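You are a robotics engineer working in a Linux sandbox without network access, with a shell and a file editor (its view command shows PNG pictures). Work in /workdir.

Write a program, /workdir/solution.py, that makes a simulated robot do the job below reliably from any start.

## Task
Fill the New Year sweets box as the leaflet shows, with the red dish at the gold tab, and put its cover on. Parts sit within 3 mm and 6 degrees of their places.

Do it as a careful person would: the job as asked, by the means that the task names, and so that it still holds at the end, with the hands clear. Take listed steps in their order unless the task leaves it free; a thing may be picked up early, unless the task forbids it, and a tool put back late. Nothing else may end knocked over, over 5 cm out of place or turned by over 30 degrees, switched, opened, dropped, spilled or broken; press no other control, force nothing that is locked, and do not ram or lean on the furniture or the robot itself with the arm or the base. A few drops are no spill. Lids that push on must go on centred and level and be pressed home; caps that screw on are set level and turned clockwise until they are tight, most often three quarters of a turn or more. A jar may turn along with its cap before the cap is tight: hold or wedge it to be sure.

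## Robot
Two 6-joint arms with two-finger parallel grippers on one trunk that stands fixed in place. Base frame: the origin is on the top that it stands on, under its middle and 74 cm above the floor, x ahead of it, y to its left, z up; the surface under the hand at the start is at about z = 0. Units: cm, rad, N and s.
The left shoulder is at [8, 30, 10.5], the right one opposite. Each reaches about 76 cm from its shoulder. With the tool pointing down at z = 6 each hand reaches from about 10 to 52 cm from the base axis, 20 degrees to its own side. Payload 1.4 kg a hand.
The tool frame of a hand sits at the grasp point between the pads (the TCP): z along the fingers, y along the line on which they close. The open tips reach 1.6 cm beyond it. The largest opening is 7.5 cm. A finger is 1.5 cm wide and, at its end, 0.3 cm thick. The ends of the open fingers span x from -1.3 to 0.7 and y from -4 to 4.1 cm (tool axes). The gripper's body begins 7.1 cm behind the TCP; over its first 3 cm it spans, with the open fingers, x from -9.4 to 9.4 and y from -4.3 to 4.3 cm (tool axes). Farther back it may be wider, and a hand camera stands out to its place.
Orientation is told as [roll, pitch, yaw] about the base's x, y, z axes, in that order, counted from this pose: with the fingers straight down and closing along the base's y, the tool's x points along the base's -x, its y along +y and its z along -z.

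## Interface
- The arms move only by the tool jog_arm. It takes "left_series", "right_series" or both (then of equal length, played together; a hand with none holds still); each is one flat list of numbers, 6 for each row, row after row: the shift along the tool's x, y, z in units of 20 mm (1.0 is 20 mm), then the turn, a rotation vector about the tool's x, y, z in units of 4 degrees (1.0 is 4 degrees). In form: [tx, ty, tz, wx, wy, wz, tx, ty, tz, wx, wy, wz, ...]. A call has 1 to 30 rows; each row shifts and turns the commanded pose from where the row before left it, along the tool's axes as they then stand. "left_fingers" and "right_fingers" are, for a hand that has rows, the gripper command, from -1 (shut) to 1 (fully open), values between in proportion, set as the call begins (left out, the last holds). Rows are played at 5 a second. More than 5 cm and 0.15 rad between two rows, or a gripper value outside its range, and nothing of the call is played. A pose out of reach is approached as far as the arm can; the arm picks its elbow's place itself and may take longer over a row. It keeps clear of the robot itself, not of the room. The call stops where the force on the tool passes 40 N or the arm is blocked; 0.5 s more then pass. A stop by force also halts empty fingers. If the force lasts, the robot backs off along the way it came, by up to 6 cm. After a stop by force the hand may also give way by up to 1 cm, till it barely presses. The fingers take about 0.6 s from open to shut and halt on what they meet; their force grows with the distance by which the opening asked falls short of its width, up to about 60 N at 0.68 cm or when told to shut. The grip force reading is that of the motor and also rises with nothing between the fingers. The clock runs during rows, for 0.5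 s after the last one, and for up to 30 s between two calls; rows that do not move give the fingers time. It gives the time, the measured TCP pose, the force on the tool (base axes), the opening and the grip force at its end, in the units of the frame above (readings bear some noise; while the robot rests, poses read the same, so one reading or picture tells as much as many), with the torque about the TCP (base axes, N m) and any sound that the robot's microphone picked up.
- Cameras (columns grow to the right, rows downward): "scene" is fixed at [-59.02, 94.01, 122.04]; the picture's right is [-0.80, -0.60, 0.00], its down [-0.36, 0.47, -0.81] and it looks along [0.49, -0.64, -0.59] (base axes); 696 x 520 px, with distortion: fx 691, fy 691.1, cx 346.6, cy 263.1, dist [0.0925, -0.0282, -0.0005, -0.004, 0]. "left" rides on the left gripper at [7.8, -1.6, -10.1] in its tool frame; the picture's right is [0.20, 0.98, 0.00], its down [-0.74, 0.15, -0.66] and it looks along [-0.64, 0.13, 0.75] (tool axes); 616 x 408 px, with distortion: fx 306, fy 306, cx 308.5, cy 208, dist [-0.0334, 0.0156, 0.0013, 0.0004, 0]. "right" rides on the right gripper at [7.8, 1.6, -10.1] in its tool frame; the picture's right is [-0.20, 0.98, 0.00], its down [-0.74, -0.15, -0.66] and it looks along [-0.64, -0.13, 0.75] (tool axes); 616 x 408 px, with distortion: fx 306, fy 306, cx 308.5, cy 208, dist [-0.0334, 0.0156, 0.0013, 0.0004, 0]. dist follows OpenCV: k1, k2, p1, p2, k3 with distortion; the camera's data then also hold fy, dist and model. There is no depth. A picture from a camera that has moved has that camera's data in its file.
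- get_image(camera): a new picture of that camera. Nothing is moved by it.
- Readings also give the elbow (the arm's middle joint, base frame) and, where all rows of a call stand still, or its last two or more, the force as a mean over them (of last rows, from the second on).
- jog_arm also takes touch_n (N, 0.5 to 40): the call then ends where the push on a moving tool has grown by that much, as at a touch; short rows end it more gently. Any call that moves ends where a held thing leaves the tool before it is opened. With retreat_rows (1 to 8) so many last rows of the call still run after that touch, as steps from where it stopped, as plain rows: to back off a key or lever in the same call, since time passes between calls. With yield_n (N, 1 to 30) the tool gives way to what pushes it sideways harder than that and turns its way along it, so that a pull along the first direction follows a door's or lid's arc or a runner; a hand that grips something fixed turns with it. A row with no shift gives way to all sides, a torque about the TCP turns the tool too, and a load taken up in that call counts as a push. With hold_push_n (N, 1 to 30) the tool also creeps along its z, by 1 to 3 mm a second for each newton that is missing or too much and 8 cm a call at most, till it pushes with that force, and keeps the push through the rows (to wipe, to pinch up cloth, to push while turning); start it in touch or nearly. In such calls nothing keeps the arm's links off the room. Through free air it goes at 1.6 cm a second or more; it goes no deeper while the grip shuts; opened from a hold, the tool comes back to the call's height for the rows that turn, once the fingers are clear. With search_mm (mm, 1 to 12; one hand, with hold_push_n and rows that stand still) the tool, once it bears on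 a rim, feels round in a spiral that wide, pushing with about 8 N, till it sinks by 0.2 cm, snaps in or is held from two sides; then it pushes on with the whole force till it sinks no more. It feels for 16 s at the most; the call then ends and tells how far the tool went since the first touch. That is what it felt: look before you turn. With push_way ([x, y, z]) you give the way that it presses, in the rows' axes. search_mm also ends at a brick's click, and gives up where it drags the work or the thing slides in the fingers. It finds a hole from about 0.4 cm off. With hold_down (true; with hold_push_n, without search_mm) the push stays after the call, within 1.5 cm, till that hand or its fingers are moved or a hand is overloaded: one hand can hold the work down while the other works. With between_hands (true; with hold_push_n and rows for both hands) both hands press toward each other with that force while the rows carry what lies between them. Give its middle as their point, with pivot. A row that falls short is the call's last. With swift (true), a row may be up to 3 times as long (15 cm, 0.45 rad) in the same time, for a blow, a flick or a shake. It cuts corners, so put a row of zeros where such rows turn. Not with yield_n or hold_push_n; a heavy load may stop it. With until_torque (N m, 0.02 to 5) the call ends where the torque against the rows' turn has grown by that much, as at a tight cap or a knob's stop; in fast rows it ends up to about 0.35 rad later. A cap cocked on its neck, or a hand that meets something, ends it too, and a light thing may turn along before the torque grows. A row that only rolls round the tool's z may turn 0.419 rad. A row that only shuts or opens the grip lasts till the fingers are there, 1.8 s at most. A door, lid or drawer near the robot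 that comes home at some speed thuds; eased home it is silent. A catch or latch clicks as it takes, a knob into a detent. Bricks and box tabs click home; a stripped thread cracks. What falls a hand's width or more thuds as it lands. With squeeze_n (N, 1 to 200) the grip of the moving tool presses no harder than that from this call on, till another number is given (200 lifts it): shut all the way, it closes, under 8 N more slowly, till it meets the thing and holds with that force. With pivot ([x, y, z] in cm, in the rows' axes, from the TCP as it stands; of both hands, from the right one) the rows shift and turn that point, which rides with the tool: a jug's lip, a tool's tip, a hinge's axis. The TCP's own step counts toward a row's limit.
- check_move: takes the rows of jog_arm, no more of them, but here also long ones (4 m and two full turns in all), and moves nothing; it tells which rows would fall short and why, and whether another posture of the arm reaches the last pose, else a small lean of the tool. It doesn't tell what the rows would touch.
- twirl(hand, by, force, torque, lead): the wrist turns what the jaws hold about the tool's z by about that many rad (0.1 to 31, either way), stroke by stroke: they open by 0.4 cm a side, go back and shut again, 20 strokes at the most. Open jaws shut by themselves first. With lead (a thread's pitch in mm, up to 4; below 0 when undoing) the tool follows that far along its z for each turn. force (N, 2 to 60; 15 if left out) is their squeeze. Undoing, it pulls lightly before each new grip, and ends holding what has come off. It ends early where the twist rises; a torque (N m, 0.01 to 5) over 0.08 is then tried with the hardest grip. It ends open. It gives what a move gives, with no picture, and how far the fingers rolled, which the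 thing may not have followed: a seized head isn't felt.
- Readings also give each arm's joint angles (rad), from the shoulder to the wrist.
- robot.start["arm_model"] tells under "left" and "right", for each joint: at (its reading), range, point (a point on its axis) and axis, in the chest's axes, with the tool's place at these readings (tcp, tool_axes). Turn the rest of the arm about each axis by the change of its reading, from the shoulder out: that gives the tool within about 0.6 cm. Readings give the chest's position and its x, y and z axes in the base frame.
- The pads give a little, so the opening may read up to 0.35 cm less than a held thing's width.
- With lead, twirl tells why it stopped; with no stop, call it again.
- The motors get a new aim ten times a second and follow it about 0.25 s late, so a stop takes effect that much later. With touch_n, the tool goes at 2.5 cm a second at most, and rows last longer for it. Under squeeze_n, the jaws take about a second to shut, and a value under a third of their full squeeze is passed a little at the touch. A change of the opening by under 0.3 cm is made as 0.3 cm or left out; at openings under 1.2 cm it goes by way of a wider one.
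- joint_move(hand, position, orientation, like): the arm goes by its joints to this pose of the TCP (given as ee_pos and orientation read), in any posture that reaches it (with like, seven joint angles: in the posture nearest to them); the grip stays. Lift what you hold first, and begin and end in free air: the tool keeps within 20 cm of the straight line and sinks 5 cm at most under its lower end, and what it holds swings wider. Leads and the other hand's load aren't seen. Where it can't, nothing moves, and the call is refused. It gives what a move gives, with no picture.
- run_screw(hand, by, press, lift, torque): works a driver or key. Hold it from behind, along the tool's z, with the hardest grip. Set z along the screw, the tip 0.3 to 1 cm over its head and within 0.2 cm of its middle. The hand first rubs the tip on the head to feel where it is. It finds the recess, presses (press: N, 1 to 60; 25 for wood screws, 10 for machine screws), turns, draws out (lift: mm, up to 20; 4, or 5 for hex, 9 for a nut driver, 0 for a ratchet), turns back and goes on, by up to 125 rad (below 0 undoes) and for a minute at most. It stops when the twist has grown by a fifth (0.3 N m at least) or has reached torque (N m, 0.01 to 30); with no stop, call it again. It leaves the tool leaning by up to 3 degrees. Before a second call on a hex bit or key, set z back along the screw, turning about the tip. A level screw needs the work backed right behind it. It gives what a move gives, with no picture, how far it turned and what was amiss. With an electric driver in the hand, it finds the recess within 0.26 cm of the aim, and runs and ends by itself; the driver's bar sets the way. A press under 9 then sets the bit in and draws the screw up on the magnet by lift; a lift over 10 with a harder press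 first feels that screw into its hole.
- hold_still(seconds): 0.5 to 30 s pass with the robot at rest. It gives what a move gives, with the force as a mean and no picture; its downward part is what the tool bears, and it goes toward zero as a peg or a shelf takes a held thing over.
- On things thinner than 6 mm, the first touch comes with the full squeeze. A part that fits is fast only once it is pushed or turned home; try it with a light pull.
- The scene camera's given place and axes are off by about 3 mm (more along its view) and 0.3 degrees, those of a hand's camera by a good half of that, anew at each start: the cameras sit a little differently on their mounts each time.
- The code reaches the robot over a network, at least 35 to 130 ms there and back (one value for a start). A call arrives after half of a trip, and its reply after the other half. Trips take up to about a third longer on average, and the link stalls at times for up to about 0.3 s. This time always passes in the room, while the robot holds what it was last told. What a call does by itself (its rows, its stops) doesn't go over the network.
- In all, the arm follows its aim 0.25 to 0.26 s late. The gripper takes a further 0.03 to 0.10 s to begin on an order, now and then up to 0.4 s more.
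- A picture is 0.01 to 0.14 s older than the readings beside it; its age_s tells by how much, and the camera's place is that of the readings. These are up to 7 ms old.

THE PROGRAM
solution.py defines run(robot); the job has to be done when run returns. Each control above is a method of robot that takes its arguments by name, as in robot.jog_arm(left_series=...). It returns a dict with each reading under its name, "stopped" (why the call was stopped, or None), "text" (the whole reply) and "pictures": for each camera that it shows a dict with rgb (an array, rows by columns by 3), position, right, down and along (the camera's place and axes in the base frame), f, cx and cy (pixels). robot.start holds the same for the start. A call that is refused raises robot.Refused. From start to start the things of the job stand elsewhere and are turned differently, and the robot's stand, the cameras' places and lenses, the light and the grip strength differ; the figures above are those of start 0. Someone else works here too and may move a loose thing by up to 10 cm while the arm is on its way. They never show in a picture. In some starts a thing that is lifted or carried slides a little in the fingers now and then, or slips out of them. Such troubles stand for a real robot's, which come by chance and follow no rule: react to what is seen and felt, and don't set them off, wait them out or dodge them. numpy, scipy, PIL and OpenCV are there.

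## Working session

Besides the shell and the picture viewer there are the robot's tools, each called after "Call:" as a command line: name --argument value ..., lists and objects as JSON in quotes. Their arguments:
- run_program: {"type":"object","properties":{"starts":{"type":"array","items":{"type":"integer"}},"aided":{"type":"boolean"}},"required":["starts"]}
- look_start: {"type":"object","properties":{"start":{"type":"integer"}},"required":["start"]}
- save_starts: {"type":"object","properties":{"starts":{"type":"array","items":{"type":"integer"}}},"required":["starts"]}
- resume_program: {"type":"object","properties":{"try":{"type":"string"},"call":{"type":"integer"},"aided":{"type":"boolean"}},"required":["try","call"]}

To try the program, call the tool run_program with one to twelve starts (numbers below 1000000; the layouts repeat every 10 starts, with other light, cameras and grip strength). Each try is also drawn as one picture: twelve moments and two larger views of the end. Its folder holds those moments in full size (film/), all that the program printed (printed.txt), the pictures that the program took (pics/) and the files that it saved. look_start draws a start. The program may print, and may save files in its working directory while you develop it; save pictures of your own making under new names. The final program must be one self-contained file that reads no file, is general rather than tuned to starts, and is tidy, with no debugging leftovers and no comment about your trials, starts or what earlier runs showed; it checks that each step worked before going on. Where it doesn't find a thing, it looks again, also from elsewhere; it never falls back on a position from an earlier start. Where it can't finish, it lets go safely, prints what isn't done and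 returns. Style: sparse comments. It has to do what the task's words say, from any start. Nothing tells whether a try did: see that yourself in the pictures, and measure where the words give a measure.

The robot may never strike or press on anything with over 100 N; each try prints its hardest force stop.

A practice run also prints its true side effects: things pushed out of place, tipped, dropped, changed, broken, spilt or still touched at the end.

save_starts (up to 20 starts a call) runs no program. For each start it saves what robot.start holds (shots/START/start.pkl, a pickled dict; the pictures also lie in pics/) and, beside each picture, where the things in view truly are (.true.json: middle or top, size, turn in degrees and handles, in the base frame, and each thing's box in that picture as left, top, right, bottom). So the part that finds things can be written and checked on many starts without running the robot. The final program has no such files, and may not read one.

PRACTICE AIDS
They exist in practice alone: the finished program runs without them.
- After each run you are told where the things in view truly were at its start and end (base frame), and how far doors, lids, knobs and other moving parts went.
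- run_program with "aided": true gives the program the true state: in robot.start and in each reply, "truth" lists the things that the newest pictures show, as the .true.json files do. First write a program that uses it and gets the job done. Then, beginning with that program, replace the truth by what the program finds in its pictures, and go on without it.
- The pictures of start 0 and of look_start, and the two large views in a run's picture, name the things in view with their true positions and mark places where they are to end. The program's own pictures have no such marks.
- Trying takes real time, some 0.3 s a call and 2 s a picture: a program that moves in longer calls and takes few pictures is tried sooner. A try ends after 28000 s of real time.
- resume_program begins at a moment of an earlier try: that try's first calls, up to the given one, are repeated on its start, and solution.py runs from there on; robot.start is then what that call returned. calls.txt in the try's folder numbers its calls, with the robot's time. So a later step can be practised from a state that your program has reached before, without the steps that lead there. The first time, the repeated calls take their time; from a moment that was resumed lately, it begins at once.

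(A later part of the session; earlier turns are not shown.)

```bash
cd /workdir && cat src/z_debug.py show.py; grep -n "DROP\|TROUBLE\|sought cover\|HINT\|^pick cover\|^pic\|^view\|seated? cover" runs/037_start20011/debug.txt | cut -c1-230 | sed -n '1,90p'
```

```text
import pickle, time
LOG = []
np.set_printoptions(precision=2, suppress=True, linewidth=220)
ROBOT = []
def debug(*a):
    with open('debug.txt', 'a') as f: print(*[round(float(x), 2) if isinstance(x, (float, np.floating)) else x for x in a], file=f)
def log_view(view, q, fits, w=None):
    e = dict(picture={k: v for k, v in view.picture.items() if k != 'rgb'}, camera=view.camera, q=q)
    e['jpg'] = cv2.imencode('.png', view.picture['rgb'])[1]
    e['fits'] = {n: (f.pose, f.quality, f.count, f.expected) for n, f in fits.items()}
    if w:
        e.update(opening=w.arm.opening, poses=dict(w.poses), sure=set(w.sure), held=w.held, in_hand=w.in_hand, in_box=dict(w.in_box), cal=np.r_[w.arm.offsets, w.arm.shift, w.mount_error], mount=w.mount, leaflet=w.leaflet, n=w.pictures)
        debug('LOOK', len(LOG), 't', w.arm.reply['clock'], 'tcp', w.arm.tool(q)[:3, 3], ' '.join(f'{n}:{f.quality:.2f}/{f.count:.0f}' for n, f in fits.items()))
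    LOG.append(e)
    with open('log.pkl', 'ab') as f: pickle.dump(e, f)
import sys, types
def _register():
    m = types.ModuleType(__name__); m.__dict__.update(globals()); sys.modules[__name__] = m
def save_state(job, tag):
    _register()
    robot = job.robot
    job.robot = job.arm.robot = job.world.robot = None
    pickle.dump(job, open(f'state_{tag}.pkl', 'wb'))
    job.robot = job.arm.robot = job.world.robot = robot
    debug('STATE', tag, 'clock', job.arm.reply['clock'], 'pictures', job.world.pictures)
def load_state(robot, path):
    _register()
    job = pickle.load(open(path, 'rb'))
    job.robot = job.arm.robot = job.world.robot = robot
    return job
"""show.py run idx... : draws logged views with their fits"""
from dev import *
run=sys.argv[1];L=load(run);ims=[]
for i in map(int,sys.argv[2:]):
    e=L[i];v=view_of(e)
    fits=[]
    for n,(P,q,c,x) in e['fits'].items():
        loc=inv(v.camera)
        others=[(SHAPES[o],loc@T) for o,T in e['poses'].items() if o!=n and o in e['sure']]
        inside={o:t for o,t in e['in_box'].items() if n=='box' and o!='cover'};others=[(SHAPES[o],loc@T) for o,T in e['poses'].items() if o!=n and o in e['sure'] and o not in inside];f=Fit(v,[(SHAPES[n],SHAPES[n].edges,pose())]+[(SHAPES[o],SHAPES[o].rim,t) for o,t in inside.items()],P,others,(.01,.01,.01,.001,.001,.001),.1);fits.append(f)
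    im=draw(v,fits,s=1.5 if e['q'] is not None else 1.2,flip=e['q'] is not None)
    for n,(P,q,c,x) in e['fits'].items():
        p=v.pixels(P[:3,3])*1.5;p=(np.array(im.shape[1::-1])-p).clip(20,[im.shape[1]-80,im.shape[0]-10])
        cv2.putText(im,f'{n} {q:.2f}',tuple(int(t) for t in p),0,.55,(255,255,0),2)
    cv2.putText(im,str(i),(5,25),0,.8,(0,255,255),2)
    c=np.zeros((624,924,3),np.uint8);c[:im.shape[0],:im.shape[1]]=im[:624,:924];ims.append(c)
while len(ims)%2 and len(ims)>1: ims.append(ims[0]*0)
cv2.imwrite('/tmp/a.png',np.vstack([np.hstack(ims[i:i+2]) for i in range(0,len(ims),2)]))
15:  sought cover ['0.93/144']
17:HINT white 1.11 [ 14.5 -58.8]
33:pick red [ 0.04 -0.29  0.02 -0.01 -0.   -0.  ] grasp [-3.6   0.41  3.25] 0.0 lean 0.32
46:pick red [-0.21 -0.14 -0.01 -0.   -0.   -0.  ] grasp [-3.6   0.41  3.25] 0.0 lean 0.26
78:pick blue [-0.14 -0.44  0.02 -0.    0.    0.  ] grasp [-0.49 -4.    3.25] 0.0 lean 0.19
111:pick green [-0.   -0.06 -0.14 -0.    0.   -0.  ] grasp [-3.6  -0.41  3.25] 0.0 lean 0.2
146:pick pink [-0.02 -0.06 -0.02 -0.   -0.    0.  ] grasp [-3.6   0.41  3.25] 0.0 lean 0.14
188:pick white [-0.03 -0.05  0.27  0.01  0.   -0.  ] grasp [-3.6   0.41  3.25] 0.0 lean 0.36
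223:pick yellow [ 0.26 -0.14  0.15  0.01  0.01 -0.01] grasp [ 0.13 -4.35  3.47] 36.0 lean 0.51
243:pick yellow [-0.   -0.05 -0.01  0.    0.   -0.  ] grasp [-3.6   0.41  3.25] 0.0 lean 0.18
278:pick purple [-0.18  0.09 -0.04  0.01 -0.01 -0.  ] grasp [-0.4   0.07  4.61] 20.0 lean 0.53
335:pick cover [ 0.16  0.02  0.15 -0.02  0.   -0.  ] grasp [0.65 0.38 8.02] 50.0 lean 1.14
373:pick cover [ 0.26  0.11 -0.01  0.01 -0.01  0.  ] grasp [-0.38  0.14  8.11] 20.0 lean 0.84
382:DROP at [ 31.83 -15.8   17.64] 9
385:  sought cover ['0.07/9', '0.19/28', '0.11/10', '0.12/10', '0.06/5', '0.16/16', '0.10/12', '0.10/13', '0.05/8', '0.14/18', '0.13/16', '0.19/24', '0.20/30', '0.41/56', '0.05/7', '0.08/9', '0.19/14', '0.18/19', '0.13/17', '0.07/
388:  sought cover ['0.02/2', '0.15/16', '0.06/5', '0.06/5', '0.10/8', '0.17/20', '0.09/8', '0.06/7', '0.10/12', '0.18/25', '0.09/11', '0.12/16', '0.11/14', '0.44/58', '0.20/29', '0.08/11', '0.13/16', '0.23/22', '0.16/15', '0.15/2
391:  sought cover ['0.11/13', '0.24/25', '0.06/5', '0.08/7', '0.10/12', '0.15/19', '0.09/12', '0.14/16', '0.10/14', '0.11/14', '0.12/12', '0.15/21', '0.41/50', '0.37/50', '0.21/20', '0.18/15', '0.17/23', '0.12/16', '0.11/16', '0.
394:  sought cover ['0.07/8', '0.17/26', '0.15/14', '0.20/18', '0.13/14', '0.11/13', '0.12/14', '0.11/11', '0.08/10', '0.21/23', '0.15/19', '0.15/20', '0.36/51', '0.36/47', '0.13/16', '0.16/22', '0.19/25', '0.22/28', '0.23/22', '0
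397:  sought cover ['0.09/10', '0.12/11', '0.20/19', '0.13/18', '0.14/18', '0.17/22', '0.12/13', '0.21/27', '0.18/18', '0.09/10', '0.12/16', '0.22/25', '0.29/22', '0.23/22', '0.13/19', '0.18/25', '0.13/18', '0.09/11', '0.06/8', '0
399:HINT cover 0.67 [ 33.75 -15.75]
400:  sought cover ['0.20/27', '0.09/7', '0.09/8', '0.10/9', '0.11/14', '0.16/20', '0.10/12', '0.29/18', '0.22/16', '0.13/14', '0.09/13', '0.13/18', '0.16/22', '0.11/15', '0.19/11', '0.29/19', '0.24/12', '0.11/6', '0.08/10', '0.12
402:  sought cover ['0.21/31', '0.05/2', '0.03/1', '0.06/4', '0.11/14', '0.05/7', '0.06/7', '0.13/12', '0.23/15', '0.13/8', '0.07/10', '0.20/27', '0.45/64', '0.09/13', '0.09/11', '0.13/8', '0.14/7', '0.21/14', '0.25/15', '0.21/14'
404:  sought cover ['0.21/41', '0.10/10', '0.11/11', '0.07/9', '0.15/22', '0.12/16', '0.11/15', '0.18/20', '0.08/9', '0.06/8', '0.19/24', '0.38/50', '0.38/52', '0.20/23', '0.14/18', '0.14/16', '0.16/18', '0.13/16', '0.10/16', '0.0
406:  sought cover ['0.07/8', '0.17/17', '0.18/19', '0.14/13', '0.13/16', '0.04/5', '0.17/19', '0.21/21', '0.31/30', '0.10/10', '0.21/23', '0.12/15', '0.34/50', '0.07/11', '0.09/14', '0.15/19', '0.16/17', '0.24/16', '0.23/16', '0.
408:  sought cover ['0.21/28', '0.14/16', '0.19/24', '0.16/18', '0.21/23', '0.13/17', '0.20/27', '0.18/25', '0.11/13', '0.17/16', '0.15/20', '0.21/27', '0.15/19', '0.18/23', '0.23/28', '0.15/18', '0.18/24', '0.19/21', '0.19/17', '
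410:  sought cover ['0.00/0', '0.00/0', '0.00/0', '0.00/0', '0.00/0', '0.00/0', '0.00/0', '0.00/0', '0.00/0', '0.00/0', '0.00/0', '0.00/0', '0.00/0', '0.00/0', '0.00/0', '0.00/0', '0.00/0', '0.00/0', '0.00/0']
412:  sought cover ['0.00/0', '0.00/0', '0.00/0', '0.00/0', '0.00/0', '0.00/0', '0.00/0', '0.16/3', '0.00/0', '0.00/0', '0.00/0', '0.00/0', '0.00/0', '0.00/0', '0.26/4', '0.10/3', '0.15/4', '0.00/0', '0.00/0', '0.03/2']
414:  sought cover ['0.00/0', '0.22/7', '0.23/7', '0.28/9', '0.37/11', '0.21/5', '0.33/7', '0.24/11', '0.10/6', '0.10/4', '0.22/6', '0.00/0', '0.00/0', '0.00/0', '0.23/6', '0.16/8', '0.18/13', '0.16/15', '0.04/1', '0.06/3', '0.31/
416:  sought cover ['0.14/24', '0.12/12', '0.12/11', '0.08/10', '0.22/27', '0.13/16', '0.20/23', '0.17/21', '0.09/10', '0.08/9', '0.12/17', '0.23/21', '0.35/25', '0.23/21', '0.19/22', '0.22/29', '0.21/28', '0.11/15', '0.09/11', '0
418:  sought cover ['0.26/40', '0.19/16', '0.20/17', '0.14/11', '0.16/15', '0.14/16', '0.07/8', '0.08/10', '0.19/16', '0.11/9', '0.46/47', '0.40/54', '0.28/36', '0.13/13', '0.09/13', '0.14/22', '0.16/19', '0.06/5', '0.15/12', '0.3
420:  sought cover ['0.36/12', '0.33/11', '0.23/7', '0.28/6', '0.32/12', '0.15/7', '0.05/3', '0.09/6', '0.12/4', '0.00/0', '0.33/7', '0.29/18', '0.22/16', '0.14/12', '0.12/14', '0.11/11', '0.21/15', '0.16/7', '0.06/1', '0.21/17']
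422:  sought cover ['0.00/0', '0.00/0', '0.00/0', '0.00/0', '0.00/0', '0.00/0', '0.00/0', '0.00/0', '0.00/0', '0.00/0', '0.00/0', '0.00/0', '0.00/0', '0.00/0', '0.00/0', '0.00/0', '0.00/0', '0.00/0', '0.00/0']
424:  sought cover ['0.20/29', '0.00/0', '0.00/0', '0.00/0', '0.00/0', '0.00/0', '0.00/0', '0.00/0', '0.00/0', '0.00/0', '0.48/20', '0.66/31', '0.04/1', '0.00/0', '0.00/0', '0.00/0', '0.00/0', '0.00/0', '0.00/0', '0.00/0', '0.18/2
426:  sought cover ['0.14/20', '0.00/0', '0.00/0', '0.00/0', '0.00/0', '0.00/0', '0.00/0', '0.00/0', '0.00/0', '0.00/0', '0.06/1', '0.00/0', '0.00/0', '0.00/0', '0.00/0', '0.00/0', '0.00/0', '0.00/0', '0.00/0', '0.00/0', '0.19/29'
428:  sought cover ['0.22/31', '0.00/0', '0.00/0', '0.00/0', '0.00/0', '0.00/0', '0.00/0', '0.00/0', '0.00/0', '0.00/0', '0.00/0', '0.00/0', '0.00/0', '0.00/0', '0.00/0', '0.00/0', '0.00/0', '0.00/0', '0.00/0', '0.00/0', '0.14/9',
430:  sought cover ['0.04/5', '0.00/0', '0.00/0', '0.00/0', '0.00/0', '0.00/0', '0.00/0', '0.00/0', '0.00/0', '0.00/0', '0.00/0', '0.00/0', '0.00/0', '0.00/0', '0.00/0', '0.00/0', '0.00/0', '0.00/0', '0.00/0', '0.00/0', '0.12/13',
432:  sought cover ['0.00/0', '0.00/0', '0.00/0', '0.00/0', '0.00/0', '0.00/0', '0.00/0', '0.00/0', '0.00/0', '0.00/0', '0.00/0', '0.00/0', '0.00/0', '0.00/0', '0.00/0', '0.00/0', '0.00/0', '0.00/0', '0.00/0', '0.17/25', '0.09/7',
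434:  sought cover ['0.00/0', '0.00/0', '0.00/0', '0.00/0', '0.00/0', '0.00/0', '0.00/0', '0.00/0', '0.00/0', '0.00/0', '0.00/0', '0.00/0', '0.00/0', '0.00/0', '0.00/0', '0.00/0', '0.00/0', '0.00/0', '0.00/0']
436:  sought cover ['0.00/0', '0.00/0', '0.00/0', '0.00/0', '0.00/0', '0.00/0', '0.00/0', '0.00/0', '0.00/0', '0.00/0', '0.00/0', '0.00/0', '0.00/0', '0.00/0', '0.00/0', '0.00/0', '0.00/0', '0.00/0', '0.00/0']
438:  sought cover ['0.00/0', '0.00/0', '0.00/0', '0.00/0', '0.00/0', '0.00/0', '0.00/0', '0.00/0', '0.00/0', '0.00/0', '0.00/0', '0.00/0', '0.00/0', '0.00/0', '0.00/0', '0.00/0', '0.02/1', '0.02/1', '0.00/0']
440:  sought cover ['0.16/21', '0.00/0', '0.00/0', '0.02/1', '0.19/12', '0.22/13', '0.27/14', '0.16/9', '0.08/8', '0.09/11', '0.10/8', '0.18/9', '0.32/14', '0.14/5', '0.20/8', '0.18/9', '0.15/13', '0.13/16', '0.09/13', '0.08/10', 
442:  sought cover ['0.23/31', '0.10/10', '0.12/12', '0.07/6', '0.13/13', '0.15/17', '0.11/13', '0.13/14', '0.08/9', '0.05/6', '0.32/36', '0.41/53', '0.14/20', '0.10/13', '0.09/11', '0.12/14', '0.11/12', '0.08/9', '0.09/12', '0.16
444:  sought cover ['0.24/24', '0.14/13', '0.12/11', '0.13/12', '0.13/10', '0.29/26', '0.21/23', '0.23/20', '0.17/14', '0.13/10', '0.15/10', '0.20/16', '0.29/31', '0.12/17', '0.16/18', '0.21/20', '0.16/15', '0.14/12', '0.15/12', '
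446:  sought cover ['0.11/15', '0.00/0', '0.00/0', '0.00/0', '0.00/0', '0.00/0', '0.00/0', '0.00/0', '0.00/0', '0.00/0', '0.00/0', '0.00/0', '0.00/0', '0.00/0', '0.00/0', '0.00/0', '0.00/0', '0.00/0', '0.00/0', '0.00/0', '0.13/18'
448:  sought cover ['0.10/17', '0.00/0', '0.00/0', '0.00/0', '0.07/1', '0.00/0', '0.00/0', '0.00/0', '0.00/0', '0.00/0', '0.17/2', '0.09/3', '0.07/3', '0.15/3', '0.00/0', '0.00/0', '0.00/0', '0.00/0', '0.00/0', '0.00/0', '0.18/25'
450:  sought cover ['0.15/21', '0.00/0', '0.00/0', '0.38/5', '0.04/1', '0.49/8', '0.00/0', '0.00/0', '0.00/0', '0.07/2', '0.03/1', '0.00/0', '0.00/0', '0.00/0', '0.00/0', '0.00/0', '0.00/0', '0.00/0', '0.05/1', '0.02/1', '0.18/36'
452:  sought cover ['0.11/15', '0.00/0', '0.00/0', '0.00/0', '0.00/0', '0.00/0', '0.00/0', '0.00/0', '0.00/0', '0.00/0', '0.00/0', '0.00/0', '0.00/0', '0.00/0', '0.00/0', '0.00/0', '0.00/0', '0.00/0', '0.00/0', '0.00/0', '0.12/16'
454:  sought cover ['0.00/0', '0.00/0', '0.00/0', '0.00/0', '0.00/0', '0.00/0', '0.00/0', '0.00/0', '0.00/0', '0.00/0', '0.00/0', '0.00/0', '0.00/0', '0.00/0', '0.00/0', '0.00/0', '0.00/0', '0.00/0', '0.00/0', '0.21/18']
456:  sought cover ['0.00/0', '0.00/0', '0.00/0', '0.00/0', '0.00/0', '0.00/0', '0.00/0', '0.00/0', '0.00/0', '0.00/0', '0.00/0', '0.00/0', '0.00/0', '0.00/0', '0.00/0', '0.00/0', '0.00/0', '0.00/0', '0.00/0']
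458:TROUBLE cover the cover part is not to be found
459:  sought cover ['0.15/22', '0.13/11', '0.11/9', '0.09/8', '0.10/12', '0.11/14', '0.10/13', '0.12/14', '0.11/13', '0.11/14', '0.18/21', '0.22/31', '0.40/55', '0.10/13', '0.08/11', '0.19/17', '0.22/24', '0.13/17', '0.08/11', '0.
461:  sought cover ['0.19/24', '0.06/5', '0.12/11', '0.16/14', '0.14/18', '0.04/4', '0.11/14', '0.12/13', '0.19/25', '0.11/13', '0.13/18', '0.14/17', '0.42/54', '0.22/30', '0.08/11', '0.17/21', '0.13/12', '0.19/17', '0.11/14', '0.
463:  sought cover ['0.25/26', '0.12/10', '0.08/7', '0.15/14', '0.17/21', '0.12/17', '0.17/19', '0.11/15', '0.07/9', '0.09/8', '0.11/15', '0.36/46', '0.23/31', '0.14/14', '0.10/8', '0.17/23', '0.15/20', '0.06/9', '0.07/8', '0.11/1
465:  sought cover ['0.18/27', '0.16/14', '0.14/12', '0.15/15', '0.07/8', '0.12/14', '0.12/10', '0.11/14', '0.22/23', '0.12/14', '0.17/23', '0.31/44', '0.42/55', '0.12/15', '0.14/20', '0.21/28', '0.21/27', '0.20/19', '0.17/14', '0
467:  sought cover ['0.12/16', '0.15/14', '0.17/16', '0.06/7', '0.18/22', '0.09/12', '0.20/20', '0.24/33', '0.16/13', '0.13/16', '0.13/17', '0.21/24', '0.28/20', '0.17/18', '0.14/20', '0.21/29', '0.15/20', '0.13/16', '0.07/9', '0.
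469:HINT cover 0.66 [ 33.75 -15.75]
470:  sought cover ['0.20/28', '0.06/5', '0.12/12', '0.02/2', '0.12/15', '0.18/23', '0.11/11', '0.24/17', '0.27/17', '0.15/17', '0.10/15', '0.11/16', '0.48/65', '0.09/12', '0.21/15', '0.22/15', '0.22/11', '0.14/9', '0.12/15', '0.0
472:  sought cover ['0.18/27', '0.03/1', '0.03/1', '0.03/2', '0.14/17', '0.09/12', '0.06/8', '0.18/11', '0.13/9', '0.12/8', '0.12/16', '0.15/20', '0.44/62', '0.09/12', '0.08/10', '0.17/11', '0.14/8', '0.31/18', '0.27/17', '0.17/12
477:pick cover [-0.2  -0.32  0.03 -0.04  0.01  0.  ] grasp [-0.39 -0.33  8.14] 28.0 lean 12.53
513:pick cover [ 0.05 -0.19  0.   -0.01  0.    0.  ] grasp [0.35 0.2  8.11] 20.0 lean 0.63
524:DROP at [ 30.69 -18.5   17.21] 6
527:  sought cover ['0.17/20', '0.15/21', '0.07/6', '0.09/8', '0.07/7', '0.20/22', '0.42/58', '0.12/15', '0.09/10', '0.13/16', '0.13/16', '0.27/34', '0.37/54', '0.38/52', '0.41/52', '0.11/15', '0.21/18', '0.11/13', '0.10/13', '0.0
530:  sought cover ['0.39/47', '0.21/22', '0.07/6', '0.06/5', '0.15/13', '0.28/38', '0.19/21', '0.06/8', '0.17/22', '0.17/17', '0.09/13', '0.13/18', '0.33/42', '0.64/81', '0.22/31', '0.27/34', '0.13/16', '0.17/17', '0.23/17', '0.1
536:pick cover [ 0.06  0.04 -0.05  0.01 -0.   -0.  ] grasp [-0.44 -0.26  8.14] 28.0 lean 12.88
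572:pick cover [-0.08 -0.12 -0.   -0.01  0.01 -0.  ] grasp [ 0.35 -0.2   8.11] 20.0 lean 0.72
582:  sought cover ['0.07/10', '0.95/141']
605:pick cover [-0.21  0.13  0.    0.01  0.   -0.  ] grasp [-0.31 -0.26  8.11] 20.0 lean 0.61
614:DROP at [ 29.3  -20.91  17.46] 2
617:  sought cover ['0.15/19', '0.12/16', '0.34/30', '0.27/28', '0.34/36', '0.44/41', '0.17/21', '0.24/29', '0.14/14', '0.15/15', '0.13/17', '0.19/23', '0.07/11', '0.07/9', '0.06/8', '0.08/9', '0.18/13', '0.21/21', '0.07/10', '0.0
620:  sought cover ['0.13/16', '0.14/15', '0.27/24', '0.26/24', '0.30/31', '0.17/21', '0.41/42', '0.29/32', '0.25/29', '0.18/23', '0.15/19', '0.11/15', '0.17/22', '0.11/14', '0.06/9', '0.09/13', '0.15/19', '0.20/18', '0.22/16', '0
623:  sought cover ['0.17/20', '0.30/30', '0.37/29', '0.38/30', '0.33/36', '0.23/29', '0.17/23', '0.21/25', '0.13/15', '0.26/27', '0.41/33', '0.07/9', '0.12/16', '0.08/10', '0.15/18', '0.18/15', '0.18/23', '0.09/12', '0.12/17', '0
626:  sought cover ['0.16/20', '0.38/32', '0.38/34', '0.43/44', '0.14/16', '0.27/30', '0.37/35', '0.21/26', '0.21/22', '0.21/24', '0.13/17', '0.10/14', '0.12/15', '0.17/21', '0.13/19', '0.20/25', '0.21/26', '0.17/16', '0.22/16', '
629:  sought cover ['0.21/26', '0.30/30', '0.40/39', '0.44/56', '0.28/33', '0.16/20', '0.28/32', '0.22/29', '0.38/34', '0.36/38', '0.15/20', '0.17/18', '0.12/10', '0.19/22', '0.17/23', '0.19/26', '0.17/22', '0.16/17', '0.12/17', '
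631:HINT cover 0.77 [ 29.9  -22.05]
632:  sought cover ['0.09/11', '0.22/18', '0.35/34', '0.35/36', '0.32/34', '0.21/27', '0.19/24', '0.15/19', '0.21/25', '0.16/20', '0.17/19', '0.09/13', '0.10/13', '0.05/6', '0.10/11', '0.26/18', '0.23/19', '0.10/12', '0.07/10', '0
634:  sought cover ['0.26/24', '0.28/26', '0.32/31', '0.35/36', '0.16/20', '0.42/45', '0.26/28', '0.26/32', '0.30/36', '0.13/17', '0.17/22', '0.15/17', '0.06/8', '0.09/12', '0.05/7', '0.16/18', '0.30/25', '0.24/16', '0.19/19', '0.
636:  sought cover ['0.30/27', '0.34/35', '0.29/25', '0.35/36', '0.21/29', '0.17/22', '0.26/27', '0.11/15', '0.16/19', '0.38/31', '0.09/13', '0.11/15', '0.11/15', '0.20/21', '0.20/16', '0.16/18', '0.09/12', '0.09/13', '0.15/19', '
638:  sought cover ['0.38/42', '0.36/36', '0.44/47', '0.15/21', '0.16/19', '0.35/39', '0.32/37', '0.19/25', '0.18/21', '0.20/26', '0.06/8', '0.19/22', '0.14/20', '0.12/17', '0.18/23', '0.15/17', '0.24/25', '0.26/21', '0.17/22', '0
640:  sought cover ['0.10/14', '0.25/22', '0.28/25', '0.37/47', '0.25/30', '0.18/23', '0.34/40', '0.19/28', '0.23/22', '0.37/41', '0.13/17', '0.13/15', '0.12/12', '0.23/27', '0.20/27', '0.24/31', '0.17/24', '0.19/22', '0.19/26', '
642:  sought cover ['0.11/13', '0.00/0', '0.00/0', '0.00/0', '0.00/0', '0.00/0', '0.00/0', '0.21/5', '0.20/5', '0.00/0', '0.00/0', '0.00/0', '0.00/0', '0.00/0', '0.04/1', '0.32/13', '0.13/5', '0.04/1', '0.00/0', '0.00/0']
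644:  sought cover ['0.21/6', '0.22/6', '0.33/6', '0.00/0', '0.00/0', '0.28/5', '0.25/11', '0.21/9', '0.08/2', '0.00/0', '0.00/0', '0.00/0', '0.00/0', '0.29/8', '0.35/20', '0.22/13', '0.11/6', '0.10/3', '0.19/3']
646:  sought cover ['0.18/20', '0.19/13', '0.29/20', '0.21/13', '0.25/12', '0.18/6', '0.54/19', '0.26/22', '0.19/21', '0.25/23', '0.15/7', '0.22/7', '0.35/11', '0.41/12', '0.43/23', '0.18/18', '0.17/20', '0.12/14', '0.09/10', '0.1
648:  sought cover ['0.30/29', '0.16/12', '0.36/38', '0.20/27', '0.18/22', '0.18/25', '0.20/26', '0.30/31', '0.20/23', '0.17/22', '0.20/27', '0.15/20', '0.20/27', '0.21/27', '0.24/35', '0.25/34', '0.25/28', '0.13/19', '0.10/14', '
650:  sought cover ['0.16/20', '0.57/42', '0.57/41', '0.45/35', '0.16/14', '0.20/23', '0.32/32', '0.26/25', '0.34/26', '0.21/13', '0.16/20', '0.07/10', '0.08/12', '0.09/11', '0.18/20', '0.27/27', '0.29/24', '0.47/29', '0.37/19', '
652:  sought cover ['0.17/16', '0.22/8', '0.26/9', '0.66/14', '0.34/9', '0.47/16', '0.32/16', '0.21/8', '0.22/5', '0.00/0', '0.29/9', '0.22/10', '0.05/3', '0.14/8', '0.23/16', '0.25/12', '0.25/10', '0.00/0', '0.00/0', '0.00/0', '0
654:  sought cover ['0.00/0', '0.00/0', '0.00/0', '0.00/0', '0.00/0', '0.00/0', '0.00/0', '0.00/0', '0.00/0', '0.00/0', '0.00/0', '0.00/0', '0.00/0', '0.00/0', '0.00/0', '0.00/0', '0.00/0', '0.00/0', '0.00/0']
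656:  sought cover ['0.18/29', '0.36/6', '0.36/6', '0.47/11', '0.20/6', '0.18/5', '0.90/20', '0.00/0', '0.00/0', '0.00/0', '0.11/5', '0.08/4', '0.07/3', '0.19/6', '0.00/0', '0.00/0', '0.00/0', '0.00/0', '0.00/0', '0.40/6', '0.21/3
658:  sought cover ['0.22/30', '0.76/15', '0.76/15', '0.96/18', '0.51/12', '0.16/4', '0.00/0', '0.00/0', '0.19/3', '0.40/12', '0.07/3', '0.09/2', '0.10/2', '0.00/0', '0.00/0', '0.00/0', '0.00/0', '0.21/3', '0.04/1', '0.05/2', '0.2
660:  sought cover ['0.19/26', '0.00/0', '0.00/0', '0.00/0', '0.00/0', '0.00/0', '0.00/0', '0.00/0', '0.00/0', '0.00/0', '0.00/0', '0.00/0', '0.00/0', '0.00/0', '0.00/0', '0.00/0', '0.00/0', '0.00/0', '0.00/0', '0.00/0', '0.20/12'
662:  sought cover ['0.00/0', '0.00/0', '0.00/0', '0.00/0', '0.00/0', '0.00/0', '0.00/0', '0.00/0', '0.00/0', '0.00/0', '0.00/0', '0.00/0', '0.00/0', '0.00/0', '0.00/0', '0.00/0', '0.00/0', '0.00/0', '0.00/0', '0.04/2', '0.08/7', 
```

```bash
cd /workdir && for r in 037_start20011 037_start20066; do grep "^LOOK\|DROP\|TROUBLE\|^pick cover" runs/$r/debug.txt | awk '/DROP/{on=1} on' | cut -c1-110 | awk '/^LOOK/{if(++n>7) next} !/^LOOK/{n=0} {print}' | head -70; echo; done; sed -n '/def cover/,/^$/p' src/c_shapes.py
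```

```text
DROP at [ 31.83 -15.8   17.64] 9
LOOK 78 t 456.4 tcp [ 28.16 -23.33  16.07] box:0.84/534
LOOK 79 t 460.2 tcp [ 28.91 -23.61  15.71] box:0.80/513
LOOK 80 t 465.8 tcp [ 27.74 -22.43  15.7 ] box:0.78/505
LOOK 81 t 473.0 tcp [ 28.04 -23.35  15.83] box:0.81/507
LOOK 82 t 482.3 tcp [ 26.91 -22.18  15.79] box:0.73/469
LOOK 84 t 487.6 tcp [ 29.86 -17.89  18.85] box:0.84/407
LOOK 85 t 491.5 tcp [ 32.09 -19.04  19.06] box:0.77/325
TROUBLE cover the cover part is not to be found
LOOK 113 t 602.6 tcp [ 28.18 -23.14  15.72] box:0.85/532
LOOK 114 t 606.4 tcp [ 29.04 -23.44  15.62] box:0.81/516
LOOK 115 t 612.0 tcp [ 27.74 -22.31  15.66] box:0.78/510
LOOK 116 t 619.2 tcp [ 28.13 -23.42  15.68] box:0.80/497
LOOK 117 t 628.5 tcp [ 27.07 -22.19  15.73] box:0.71/459
LOOK 119 t 634.1 tcp [ 29.75 -18.    18.8 ] box:0.84/395
LOOK 120 t 638.2 tcp [ 32.18 -18.91  18.92] box:0.79/328 cover:0.51/78
pick cover [-0.2  -0.32  0.03 -0.04  0.01  0.  ] grasp [-0.39 -0.33  8.14] 28.0 lean 12.53
LOOK 122 t 661.8 tcp [ 31.85 -14.39  20.19] cover:0.82/95 box:0.91/138
LOOK 123 t 665.6 tcp [33.18  3.4  17.03] cover:0.81/93
LOOK 124 t 675.5 tcp [33.88  4.22 12.4 ] cover:0.94/132
LOOK 125 t 679.5 tcp [ 27.27 -23.07  15.61] box:0.88/529 green:0.83/56 blue:0.89/123 yellow:0.69/67 white:0.87
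LOOK 126 t 683.2 tcp [ 25.45 -26.42  15.83] box:0.86/601 red:0.82/95 cover:0.89/66
LOOK 127 t 687.1 tcp [33.68  3.94 12.66] cover:0.94/126
pick cover [ 0.05 -0.19  0.   -0.01  0.    0.  ] grasp [0.35 0.2  8.11] 20.0 lean 0.63
LOOK 128 t 699.9 tcp [33.79  4.15 17.23] cover:0.81/89
DROP at [ 30.69 -18.5   17.21] 6
LOOK 129 t 712.0 tcp [ 27.53 -23.44  15.53] box:0.85/551
LOOK 130 t 715.9 tcp [ 28.85 -23.47  15.57] box:0.80/503 cover:0.64/81
LOOK 131 t 731.1 tcp [ 31.3  -16.42  15.29] box:0.81/260 cover:0.92/127
pick cover [ 0.06  0.04 -0.05  0.01 -0.   -0.  ] grasp [-0.44 -0.26  8.14] 28.0 lean 12.88
LOOK 132 t 741.6 tcp [ 30.63 -17.59  20.22] cover:0.84/99 box:0.91/226
LOOK 133 t 745.8 tcp [33.06  3.51 16.89] cover:0.84/98
LOOK 134 t 754.4 tcp [33.68  3.88 12.32] cover:0.91/128
LOOK 135 t 758.1 tcp [ 27.06 -23.25  15.59] box:0.87/529 green:0.85/61 blue:0.85/113 yellow:0.73/73 white:0.87
LOOK 136 t 761.8 tcp [ 25.42 -26.58  15.88] box:0.85/602 red:0.83/97 cover:0.89/68
LOOK 137 t 765.6 tcp [33.63  3.92 12.67] cover:0.95/127
pick cover [-0.08 -0.12 -0.   -0.01  0.01 -0.  ] grasp [ 0.35 -0.2   8.11] 20.0 lean 0.72
LOOK 138 t 780.5 tcp [30.76  0.17 18.06] cover:0.95/141
LOOK 139 t 783.2 tcp [ 27.07 -23.3   15.77] box:0.92/588 green:0.86/62 blue:0.92/136 yellow:0.80/79 white:0.89
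LOOK 140 t 787.0 tcp [ 25.52 -26.51  15.96] box:0.82/586 red:0.83/94 cover:0.87/47
LOOK 141 t 792.7 tcp [34.06  4.04 12.81] cover:0.93/126
pick cover [-0.21  0.13  0.    0.01  0.   -0.  ] grasp [-0.31 -0.26  8.11] 20.0 lean 0.61
LOOK 142 t 803.6 tcp [33.72  3.85 17.34] cover:0.83/92
DROP at [ 29.3  -20.91  17.46] 2
LOOK 143 t 815.7 tcp [ 27.8  -23.37  15.87] box:0.71/460
LOOK 144 t 819.4 tcp [ 28.98 -23.62  15.8 ] box:0.66/421
LOOK 145 t 825.4 tcp [ 27.76 -22.66  15.83] box:0.70/451
LOOK 146 t 832.4 tcp [ 28.04 -23.63  15.89] box:0.75/477
LOOK 147 t 841.4 tcp [ 26.97 -22.4   15.78] box:0.68/438
LOOK 149 t 846.8 tcp [ 29.12 -22.82  15.77] box:0.72/421
LOOK 150 t 850.5 tcp [ 30.27 -22.92  15.75] box:0.70/432
TROUBLE cover the cover part is not to be found
LOOK 178 t 957.9 tcp [ 28.08 -23.57  15.8 ] box:0.70/445
LOOK 179 t 961.6 tcp [ 28.92 -23.59  15.8 ] box:0.68/431 cover:0.84/87
LOOK 180 t 975.7 tcp [ 29.46 -20.3   14.68] box:0.72/330 cover:0.95/88
pick cover [-0.05  0.04  0.06 -0.    0.    0.  ] grasp [-0.31 -0.26  8.11] 20.0 lean 9.76
LOOK 181 t 984.8 tcp [ 28.77 -20.94  19.88] cover:0.83/95 box:0.76/355
LOOK 182 t 990.0 tcp [ 24.24 -49.92  18.35] cover:0.93/107
LOOK 183 t 999.3 tcp [ 24.49 -50.69  13.25] cover:0.90/120
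LOOK 184 t 1003.0 tcp [ 26.85 -23.47  15.37] box:0.74/462 green:0.79/66 blue:0.90/112 yellow:0.73/75 white:0.8
LOOK 185 t 1006.8 tcp [ 25.52 -26.35  16.06] box:0.82/572 red:0.74/84
LOOK 186 t 1013.2 tcp [ 24.07 -50.52  12.64] cover:0.92/122
pick cover [-0.11 -0.03  0.03 -0.01  0.01 -0.  ] grasp [-0.14  0.38  8.11] 20.0 lean 0.95
LOOK 187 t 1024.7 tcp [ 24.02 -50.33  17.53] cover:0.89/96
LOOK 188 t 1029.9 tcp [ 27.62 -22.91  17.58] cover:0.89/96 box:0.84/445
LOOK 189 t 1034.5 tcp [ 27.75 -23.02  12.5 ] cover:0.89/96 box:0.81/480
LOOK 190 t 1036.2 tcp [ 27.73 -23.    11.14] cover:0.87/76 box:0.77/458
LOOK 191 t 1040.2 tcp [ 27.82 -22.97   8.98] cover:0.83/55 box:0.74/419
LOOK 192 t 1044.2 tcp [ 28.04 -22.89  14.08] box:0.78/424 cover:0.98/89
LOOK 193 t 1046.2 tcp [ 25.07 -24.12  17.34] box:0.78/526 cover:0.93/88

DROP at [34.35 -4.43 16.59] 18
LOOK 80 t 462.0 tcp [ 28.64 -20.09  15.66] box:0.88/572
LOOK 81 t 465.8 tcp [ 29.78 -20.1   15.46] box:0.80/520
LOOK 82 t 471.7 tcp [ 28.76 -19.27  15.51] box:0.78/504
LOOK 83 t 478.7 tcp [ 30.16 -19.7   15.59] box:0.82/517
LOOK 84 t 487.9 tcp [ 28.95 -18.63  15.67] box:0.79/524
LOOK 86 t 494.0 tcp [  7.63 -54.98  13.61] 
LOOK 87 t 496.8 tcp [ 20.85 -50.37  13.35] 
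TROUBLE cover the cover part is not to be found
LOOK 110 t 582.8 tcp [ 29.2  -19.98  15.59] box:0.88/563
LOOK 111 t 586.6 tcp [ 29.86 -20.14  15.61] box:0.80/519
LOOK 112 t 592.5 tcp [ 28.77 -19.24  15.59] box:0.78/507
LOOK 113 t 599.7 tcp [ 30.29 -19.82  15.71] box:0.82/525
LOOK 114 t 609.0 tcp [ 29.15 -18.77  15.56] box:0.78/505
LOOK 116 t 615.0 tcp [ 10.48 -55.54  13.46] 
LOOK 117 t 617.8 tcp [ 23.62 -49.5   13.19] box:0.66/55
pick cover [-0.05  0.13  0.   -0.    0.   -0.  ] grasp [-0.33 -0.39  8.14] 28.0 lean 10.24
LOOK 125 t 668.8 tcp [34.37 -2.81 19.63] cover:0.88/104
LOOK 126 t 671.6 tcp [36.02  5.73 16.99] cover:0.82/97
LOOK 127 t 680.1 tcp [36.66  6.89 13.09] cover:0.97/136
LOOK 128 t 683.9 tcp [ 26.5  -20.92  16.08] box:0.83/577 red:0.83/46 green:0.88/91 blue:0.75/87 yellow:0.67/67
LOOK 129 t 687.8 tcp [36.54  6.41 12.69] cover:0.95/128
pick cover [ 0.15 -0.19  0.03 -0.01 -0.    0.  ] grasp [0.31 0.26 8.11] 20.0 lean 0.47
LOOK 130 t 699.9 tcp [36.26  6.57 16.5 ] cover:0.83/95
DROP at [35.58 -4.44 16.35] 18
LOOK 131 t 712.7 tcp [ 28.91 -20.13  15.81] box:0.89/568
LOOK 132 t 716.6 tcp [ 29.95 -20.37  15.62] box:0.82/541
LOOK 133 t 722.2 tcp [ 28.79 -19.44  15.55] box:0.82/528
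LOOK 134 t 729.3 tcp [ 30.32 -19.92  15.65] box:0.85/539
LOOK 135 t 738.6 tcp [ 29.04 -18.75  15.67] box:0.79/519
LOOK 137 t 744.7 tcp [  8.05 -54.95  13.56] 
LOOK 138 t 747.4 tcp [ 21.3  -50.26  13.34] 
pick cover [-0.07  0.1   0.06 -0.   -0.    0.  ] grasp [-0.33 -0.39  8.14] 28.0 lean 10.37
LOOK 146 t 797.6 tcp [35.35 -3.56 19.76] cover:0.85/103
LOOK 147 t 800.5 tcp [35.92  5.54 17.1 ] cover:0.82/99
LOOK 148 t 809.0 tcp [36.58  6.58 12.92] cover:0.95/133
LOOK 149 t 812.8 tcp [ 26.45 -20.87  16.32] box:0.86/599 red:0.86/48 green:0.88/91 blue:0.79/92 yellow:0.67/67
LOOK 150 t 816.9 tcp [36.18  6.51 12.89] cover:0.94/127
pick cover [-0.22  0.02  0.03  0.01  0.01  0.  ] grasp [-0.07 -0.4   8.11] 20.0 lean 0.51
LOOK 151 t 829.5 tcp [36.2   6.5  16.96] cover:0.84/98
DROP at [34.79 -7.38 16.83] 13
LOOK 152 t 842.0 tcp [ 29.06 -20.    15.76] box:0.87/552
LOOK 153 t 845.9 tcp [ 30.07 -20.11  15.58] box:0.79/515
LOOK 154 t 851.5 tcp [ 28.82 -19.2   15.62] box:0.81/528
LOOK 155 t 858.7 tcp [ 30.47 -19.64  15.63] box:0.82/520
LOOK 156 t 868.2 tcp [ 29.18 -18.64  15.69] box:0.71/457
LOOK 158 t 873.8 tcp [ 35.23 -12.5   18.96] box:0.84/178
LOOK 159 t 877.7 tcp [ 37.22 -13.38  18.84] box:0.84/202 cover:0.78/126
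pick cover [-0.04  0.15 -0.08  0.    0.    0.  ] grasp [-0.33 -0.39  8.14] 28.0 lean 12.89
LOOK 161 t 906.9 tcp [34.66 -6.63 20.31] cover:0.81/97 box:0.90/58
LOOK 162 t 910.3 tcp [33.52  7.3  16.98] cover:0.84/100
LOOK 163 t 920.9 tcp [34.41  7.96 12.89] cover:0.93/129
LOOK 164 t 924.7 tcp [ 26.54 -20.74  16.18] box:0.86/594 red:0.83/45 green:0.88/91 blue:0.78/91 yellow:0.69/68
LOOK 165 t 929.1 tcp [33.84  8.28 12.88] cover:0.89/123
pick cover [-0.03 -0.11  0.03 -0.01  0.   -0.  ] grasp [0.38 0.14 8.11] 20.0 lean 0.54
LOOK 166 t 939.8 tcp [33.99  8.1  16.49] cover:0.79/89
LOOK 167 t 945.4 tcp [ 28.56 -19.76  17.56] cover:0.85/95 box:0.85/454
LOOK 168 t 950.1 tcp [ 28.64 -19.8   12.69] cover:0.91/102 box:0.86/506
LOOK 169 t 952.9 tcp [ 28.5  -19.97  11.45] cover:0.86/92 box:0.81/487
LOOK 170 t 954.6 tcp [ 28.59 -19.85  11.52] cover:0.91/102 box:0.81/484
LOOK 171 t 959.8 tcp [ 28.53 -19.92   8.97] cover:0.89/62 box:0.73/418
LOOK 172 t 963.9 tcp [ 28.84 -19.81  13.66] box:0.78/432 cover:0.97/88

def cover_shape():
    edges = [edge(circle(13.235, 120), 5.635, 1, AWAY, 'glass', step=.7, bevel=.785),
             edge(circle(13.48, 120), 5.29, 1, FACING, 'glass', step=.7, bevel=.785),
             edge(circle(13.29, 120), -.03, -1, FACING, 'glass', .7, step=.7, top=False),
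             edge(circle(1.25, 36), 8.22, 1, AWAY, 'gold'), edge(circle(1.605, 36), 5.73, 1, FACING, 'gold', bevel=.6)]
    return Shape(circle(13.35), circle(1., 4), 5.6, 5.6, edges, knob=(1.3, 8.3), opaque=False)
```

```bash
cd /workdir && cat src/c_shapes.py
```

```text
# ---------------------------------------------------------------- the things of the job

SECTORS = ('red', 'green', 'blue', 'yellow', 'white', 'pink')  # anticlockwise from the tab, as on the leaflet
STEPS = ('red', 'blue', 'green', 'pink', 'white', 'yellow', 'purple', 'cover')
FLOOR, FLANGE, DIVIDER, BOX_WALL = .97, 1.06, 2.16, 3.
DISH_HEIGHT, DISH_FILL, DISH_WALL, DISH_CHAMFER, DISH_CENTRE = 3.2, 1.5, .3, .43, 8.25

AWAY, FACING = -1, 1
# An edge counts where the face 'shown' is turned to the eye and the face 'hidden' away; 'into' points into its colour.
EDGE = np.dtype([('point', float, 3), ('along', float, 3), ('shown', float, 3), ('hidden', float, 3), ('into', float, 3),
                 ('weight', float), ('colour', 'U8')])


def edge(corners, z, side, when, colour, weight=1., step=.35, top=True, closed=True, bevel=0.):
    """Samples of a level edge, seen when its side face (outer: 1, inner: -1) is AWAY from or FACING the eye."""
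    samples = []
    for a, b in zip(corners, np.roll(corners, -1, 0) if closed else corners[1:]):
        along = np.r_[(b - a) / length(b - a), 0]
        outward = side * np.cross(along, UP)
        face = np.cos(bevel) * outward + np.sin(bevel) * UP
        faces = (10 * UP, face) if when == AWAY else (face, 0 * UP)
        count = max(1, round(length(b - a) / step))
        samples += [(np.r_[a + (b - a) * (i + .5) / count, z], along, *faces, -outward if top else UP, weight, colour)
                    for i in range(count)]
    return np.array(samples, EDGE)


def corner_edge(outline, index, colour):
    """Samples of a dish's upright corner, seen when it bounds the dish in the picture."""
    before, corner, after = at_height(np.roll(outline, 1 - index, 0)[:3], 0)
    ways = [(end - corner) / length(end - corner) for end in (before, after)]
    faces = [np.cross(UP, ways[0]), np.cross(ways[1], UP)]
    return np.array([(corner + z * UP, UP, faces[i], faces[1 - i], ways[i], 1., colour)
                     for i in range(2) for z in np.linspace(.7, DISH_HEIGHT - .3, 9)], EDGE)


def side_planes(corners):
    sides = np.roll(corners, -1, 0) - corners
    normals = np.c_[sides[:, 1], -sides[:, 0]] / length(sides)[:, None]
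    return normals, (normals * corners).sum(1)


def outside(planes, points):
    return (points[:, :2] @ planes[0].T - planes[1]).max(1)


class Shape:
    """A convex tray, perhaps with a knob (radius, top), and the edges by which it is recognised."""

    def __init__(self, outline, hollow, height, fill, edges, knob=None, opaque=True):
        self.outline, self.height, self.fill, self.knob, self.opaque = outline, height, fill, knob, opaque
        self.outer, self.inner = side_planes(outline), side_planes(hollow)
        self.edges = np.concatenate(edges)
        self.rim = self.edges[self.edges['point'][:, 2] >= height]
        self.sweets = at_height(np.vstack([hollow * share for share in (.3, .5, .7)]), fill + .3)
        around = edge(outline, 0, 1, AWAY, '', step=1.2)['point'][:, :2]
        around = np.vstack([around, outline])
        self.hull = np.vstack([at_height(around, 0), at_height(around, height), at_height(around / 2, 0)])

    def clearance(self, points, with_knob=True):
        body = np.maximum(outside(self.outer, points), points[:, 2] - self.height)
        gaps = np.maximum(body, np.minimum(-outside(self.inner, points), points[:, 2] - self.fill))
        if self.knob and with_knob:
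            gaps = np.minimum(gaps, np.maximum(length(points[:, :2]) - self.knob[0], points[:, 2] - self.knob[1]))
        return gaps.min()

    def hides(self, points, eye, margin):
        if not self.opaque:
            return np.zeros(len(points), bool)
        rays, z = eye - points, points[:, 2]
        within = (outside(self.outer, points) < -.1) & (z < self.height - .05) & (z > -.05)
        at_rim = points + rays * ((self.height - z) / np.maximum(rays[:, 2], 1e-6))[:, None]
        normals, offsets = self.outer
        gap = np.c_[points[:, :2] @ normals.T - offsets, z - self.height, -z] - margin
        rate = np.c_[rays[:, :2] @ normals.T, rays[:, 2], -rays[:, 2]]
        crossing = -gap / np.where(np.abs(rate) < 1e-9, 1e-9, rate)
        enters = np.where(rate < 0, crossing, 0).max(1).clip(0)
        leaves = np.where(rate >= 0, crossing, 1).min(1)
        buried = (z < self.fill - .3) & (margin > 0)
        return np.where(within, buried | (outside(self.inner, at_rim) > -.12), leaves > enters + .01)


def sector_outline(inset=0.):
    """Corners of a sector dish about its middle; x points away from the box's axis."""
    outer, inner, gap = 12. - inset, 4.5 + inset, .27 + inset
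    half_angle = np.pi / 6 - np.arcsin(gap / outer)
    angles = np.linspace(-half_angle, half_angle, 7)
    half_width = inner * np.tan(np.pi / 6) - gap / np.cos(np.pi / 6)
    arc = outer * np.c_[np.cos(angles), np.sin(angles)]
    return np.vstack([[inner, -half_width], arc, [inner, half_width]]) - [DISH_CENTRE, 0]


def dish_edges(outer, inner, sole, height, colour):
    foot = edge(outer, DISH_CHAMFER, 1, FACING, colour, .7, top=False)
    foot['hidden'] = (foot['shown'] - UP) / 5
    return [edge(outer, height, 1, AWAY, colour), edge(outer, height, 1, FACING, colour, .4),
            edge(inner, height, -1, AWAY, colour), edge(inner, height, -1, FACING, colour, .6),
            edge(inner, DISH_FILL, -1, FACING, colour, .3, top=False),
            foot, edge(sole, 0, 1, FACING, colour, .7, top=False, bevel=-.785)]


def sector_shape(colour):
    outer, inner = sector_outline(), sector_outline(DISH_WALL)
    edges = dish_edges(outer, inner, sector_outline(DISH_CHAMFER), DISH_HEIGHT, colour)
    edges += [corner_edge(outer, index, colour) for index in (0, 1, -2, -1)]
    return Shape(outer, inner, DISH_HEIGHT, DISH_FILL, edges)


def round_shape():
    edges = dish_edges(circle(4., 72), circle(3.68, 72), circle(4. - DISH_CHAMFER, 72), 3., 'purple')
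    edges.append(edge(circle(.775, 20), 5., 1, AWAY, 'gold'))
    return Shape(circle(4., 24), circle(3.68, 24), 3., DISH_FILL, edges, knob=(.78, 5.))


def box_shape():
    flange, outer, inner = circle(13.4, 120), circle(12.6, 120), circle(12.205, 120)
    edges = [edge(outer, BOX_WALL, 1, AWAY, 'box', step=.7), edge(inner, BOX_WALL, -1, AWAY, 'box', step=.7),
             edge(inner, FLOOR, -1, FACING, 'box', step=.7, top=False),
             edge(flange, FLANGE, 1, FACING, 'box', .15, step=.7, top=False),
             edge(flange, 1.17, 1, AWAY, 'box', .5, step=.7),
             edge(circle(4.338, 64), DIVIDER, 1, AWAY, 'gold'), edge(circle(4.157, 64), DIVIDER, -1, AWAY, 'gold')]
    for k, side in itertools.product(range(6), (1, -1)):
        divider = np.array([[4.9, side * .092], [11.9, side * .092]]) @ about_z(np.pi / 6 + k * np.pi / 3)[:2, :2].T
        edges.append(edge(divider, DIVIDER, -side, AWAY, 'gold', step=.5, closed=False))
    return Shape(circle(12.6), circle(12.2), BOX_WALL, DIVIDER, edges)


def cover_shape():
    edges = [edge(circle(13.235, 120), 5.635, 1, AWAY, 'glass', step=.7, bevel=.785),
             edge(circle(13.48, 120), 5.29, 1, FACING, 'glass', step=.7, bevel=.785),
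             edge(circle(13.29, 120), -.03, -1, FACING, 'glass', .7, step=.7, top=False),
             edge(circle(1.25, 36), 8.22, 1, AWAY, 'gold'), edge(circle(1.605, 36), 5.73, 1, FACING, 'gold', bevel=.6)]
    return Shape(circle(13.35), circle(1., 4), 5.6, 5.6, edges, knob=(1.3, 8.3), opaque=False)


SYMMETRY = {**dict.fromkeys(SECTORS, 2 * np.pi), 'box': np.pi / 3, 'purple': 1e-3, 'cover': 1e-3}
SHAPES = {**{name: sector_shape(name) for name in SECTORS},
          'purple': round_shape(), 'box': box_shape(), 'cover': cover_shape()}
```

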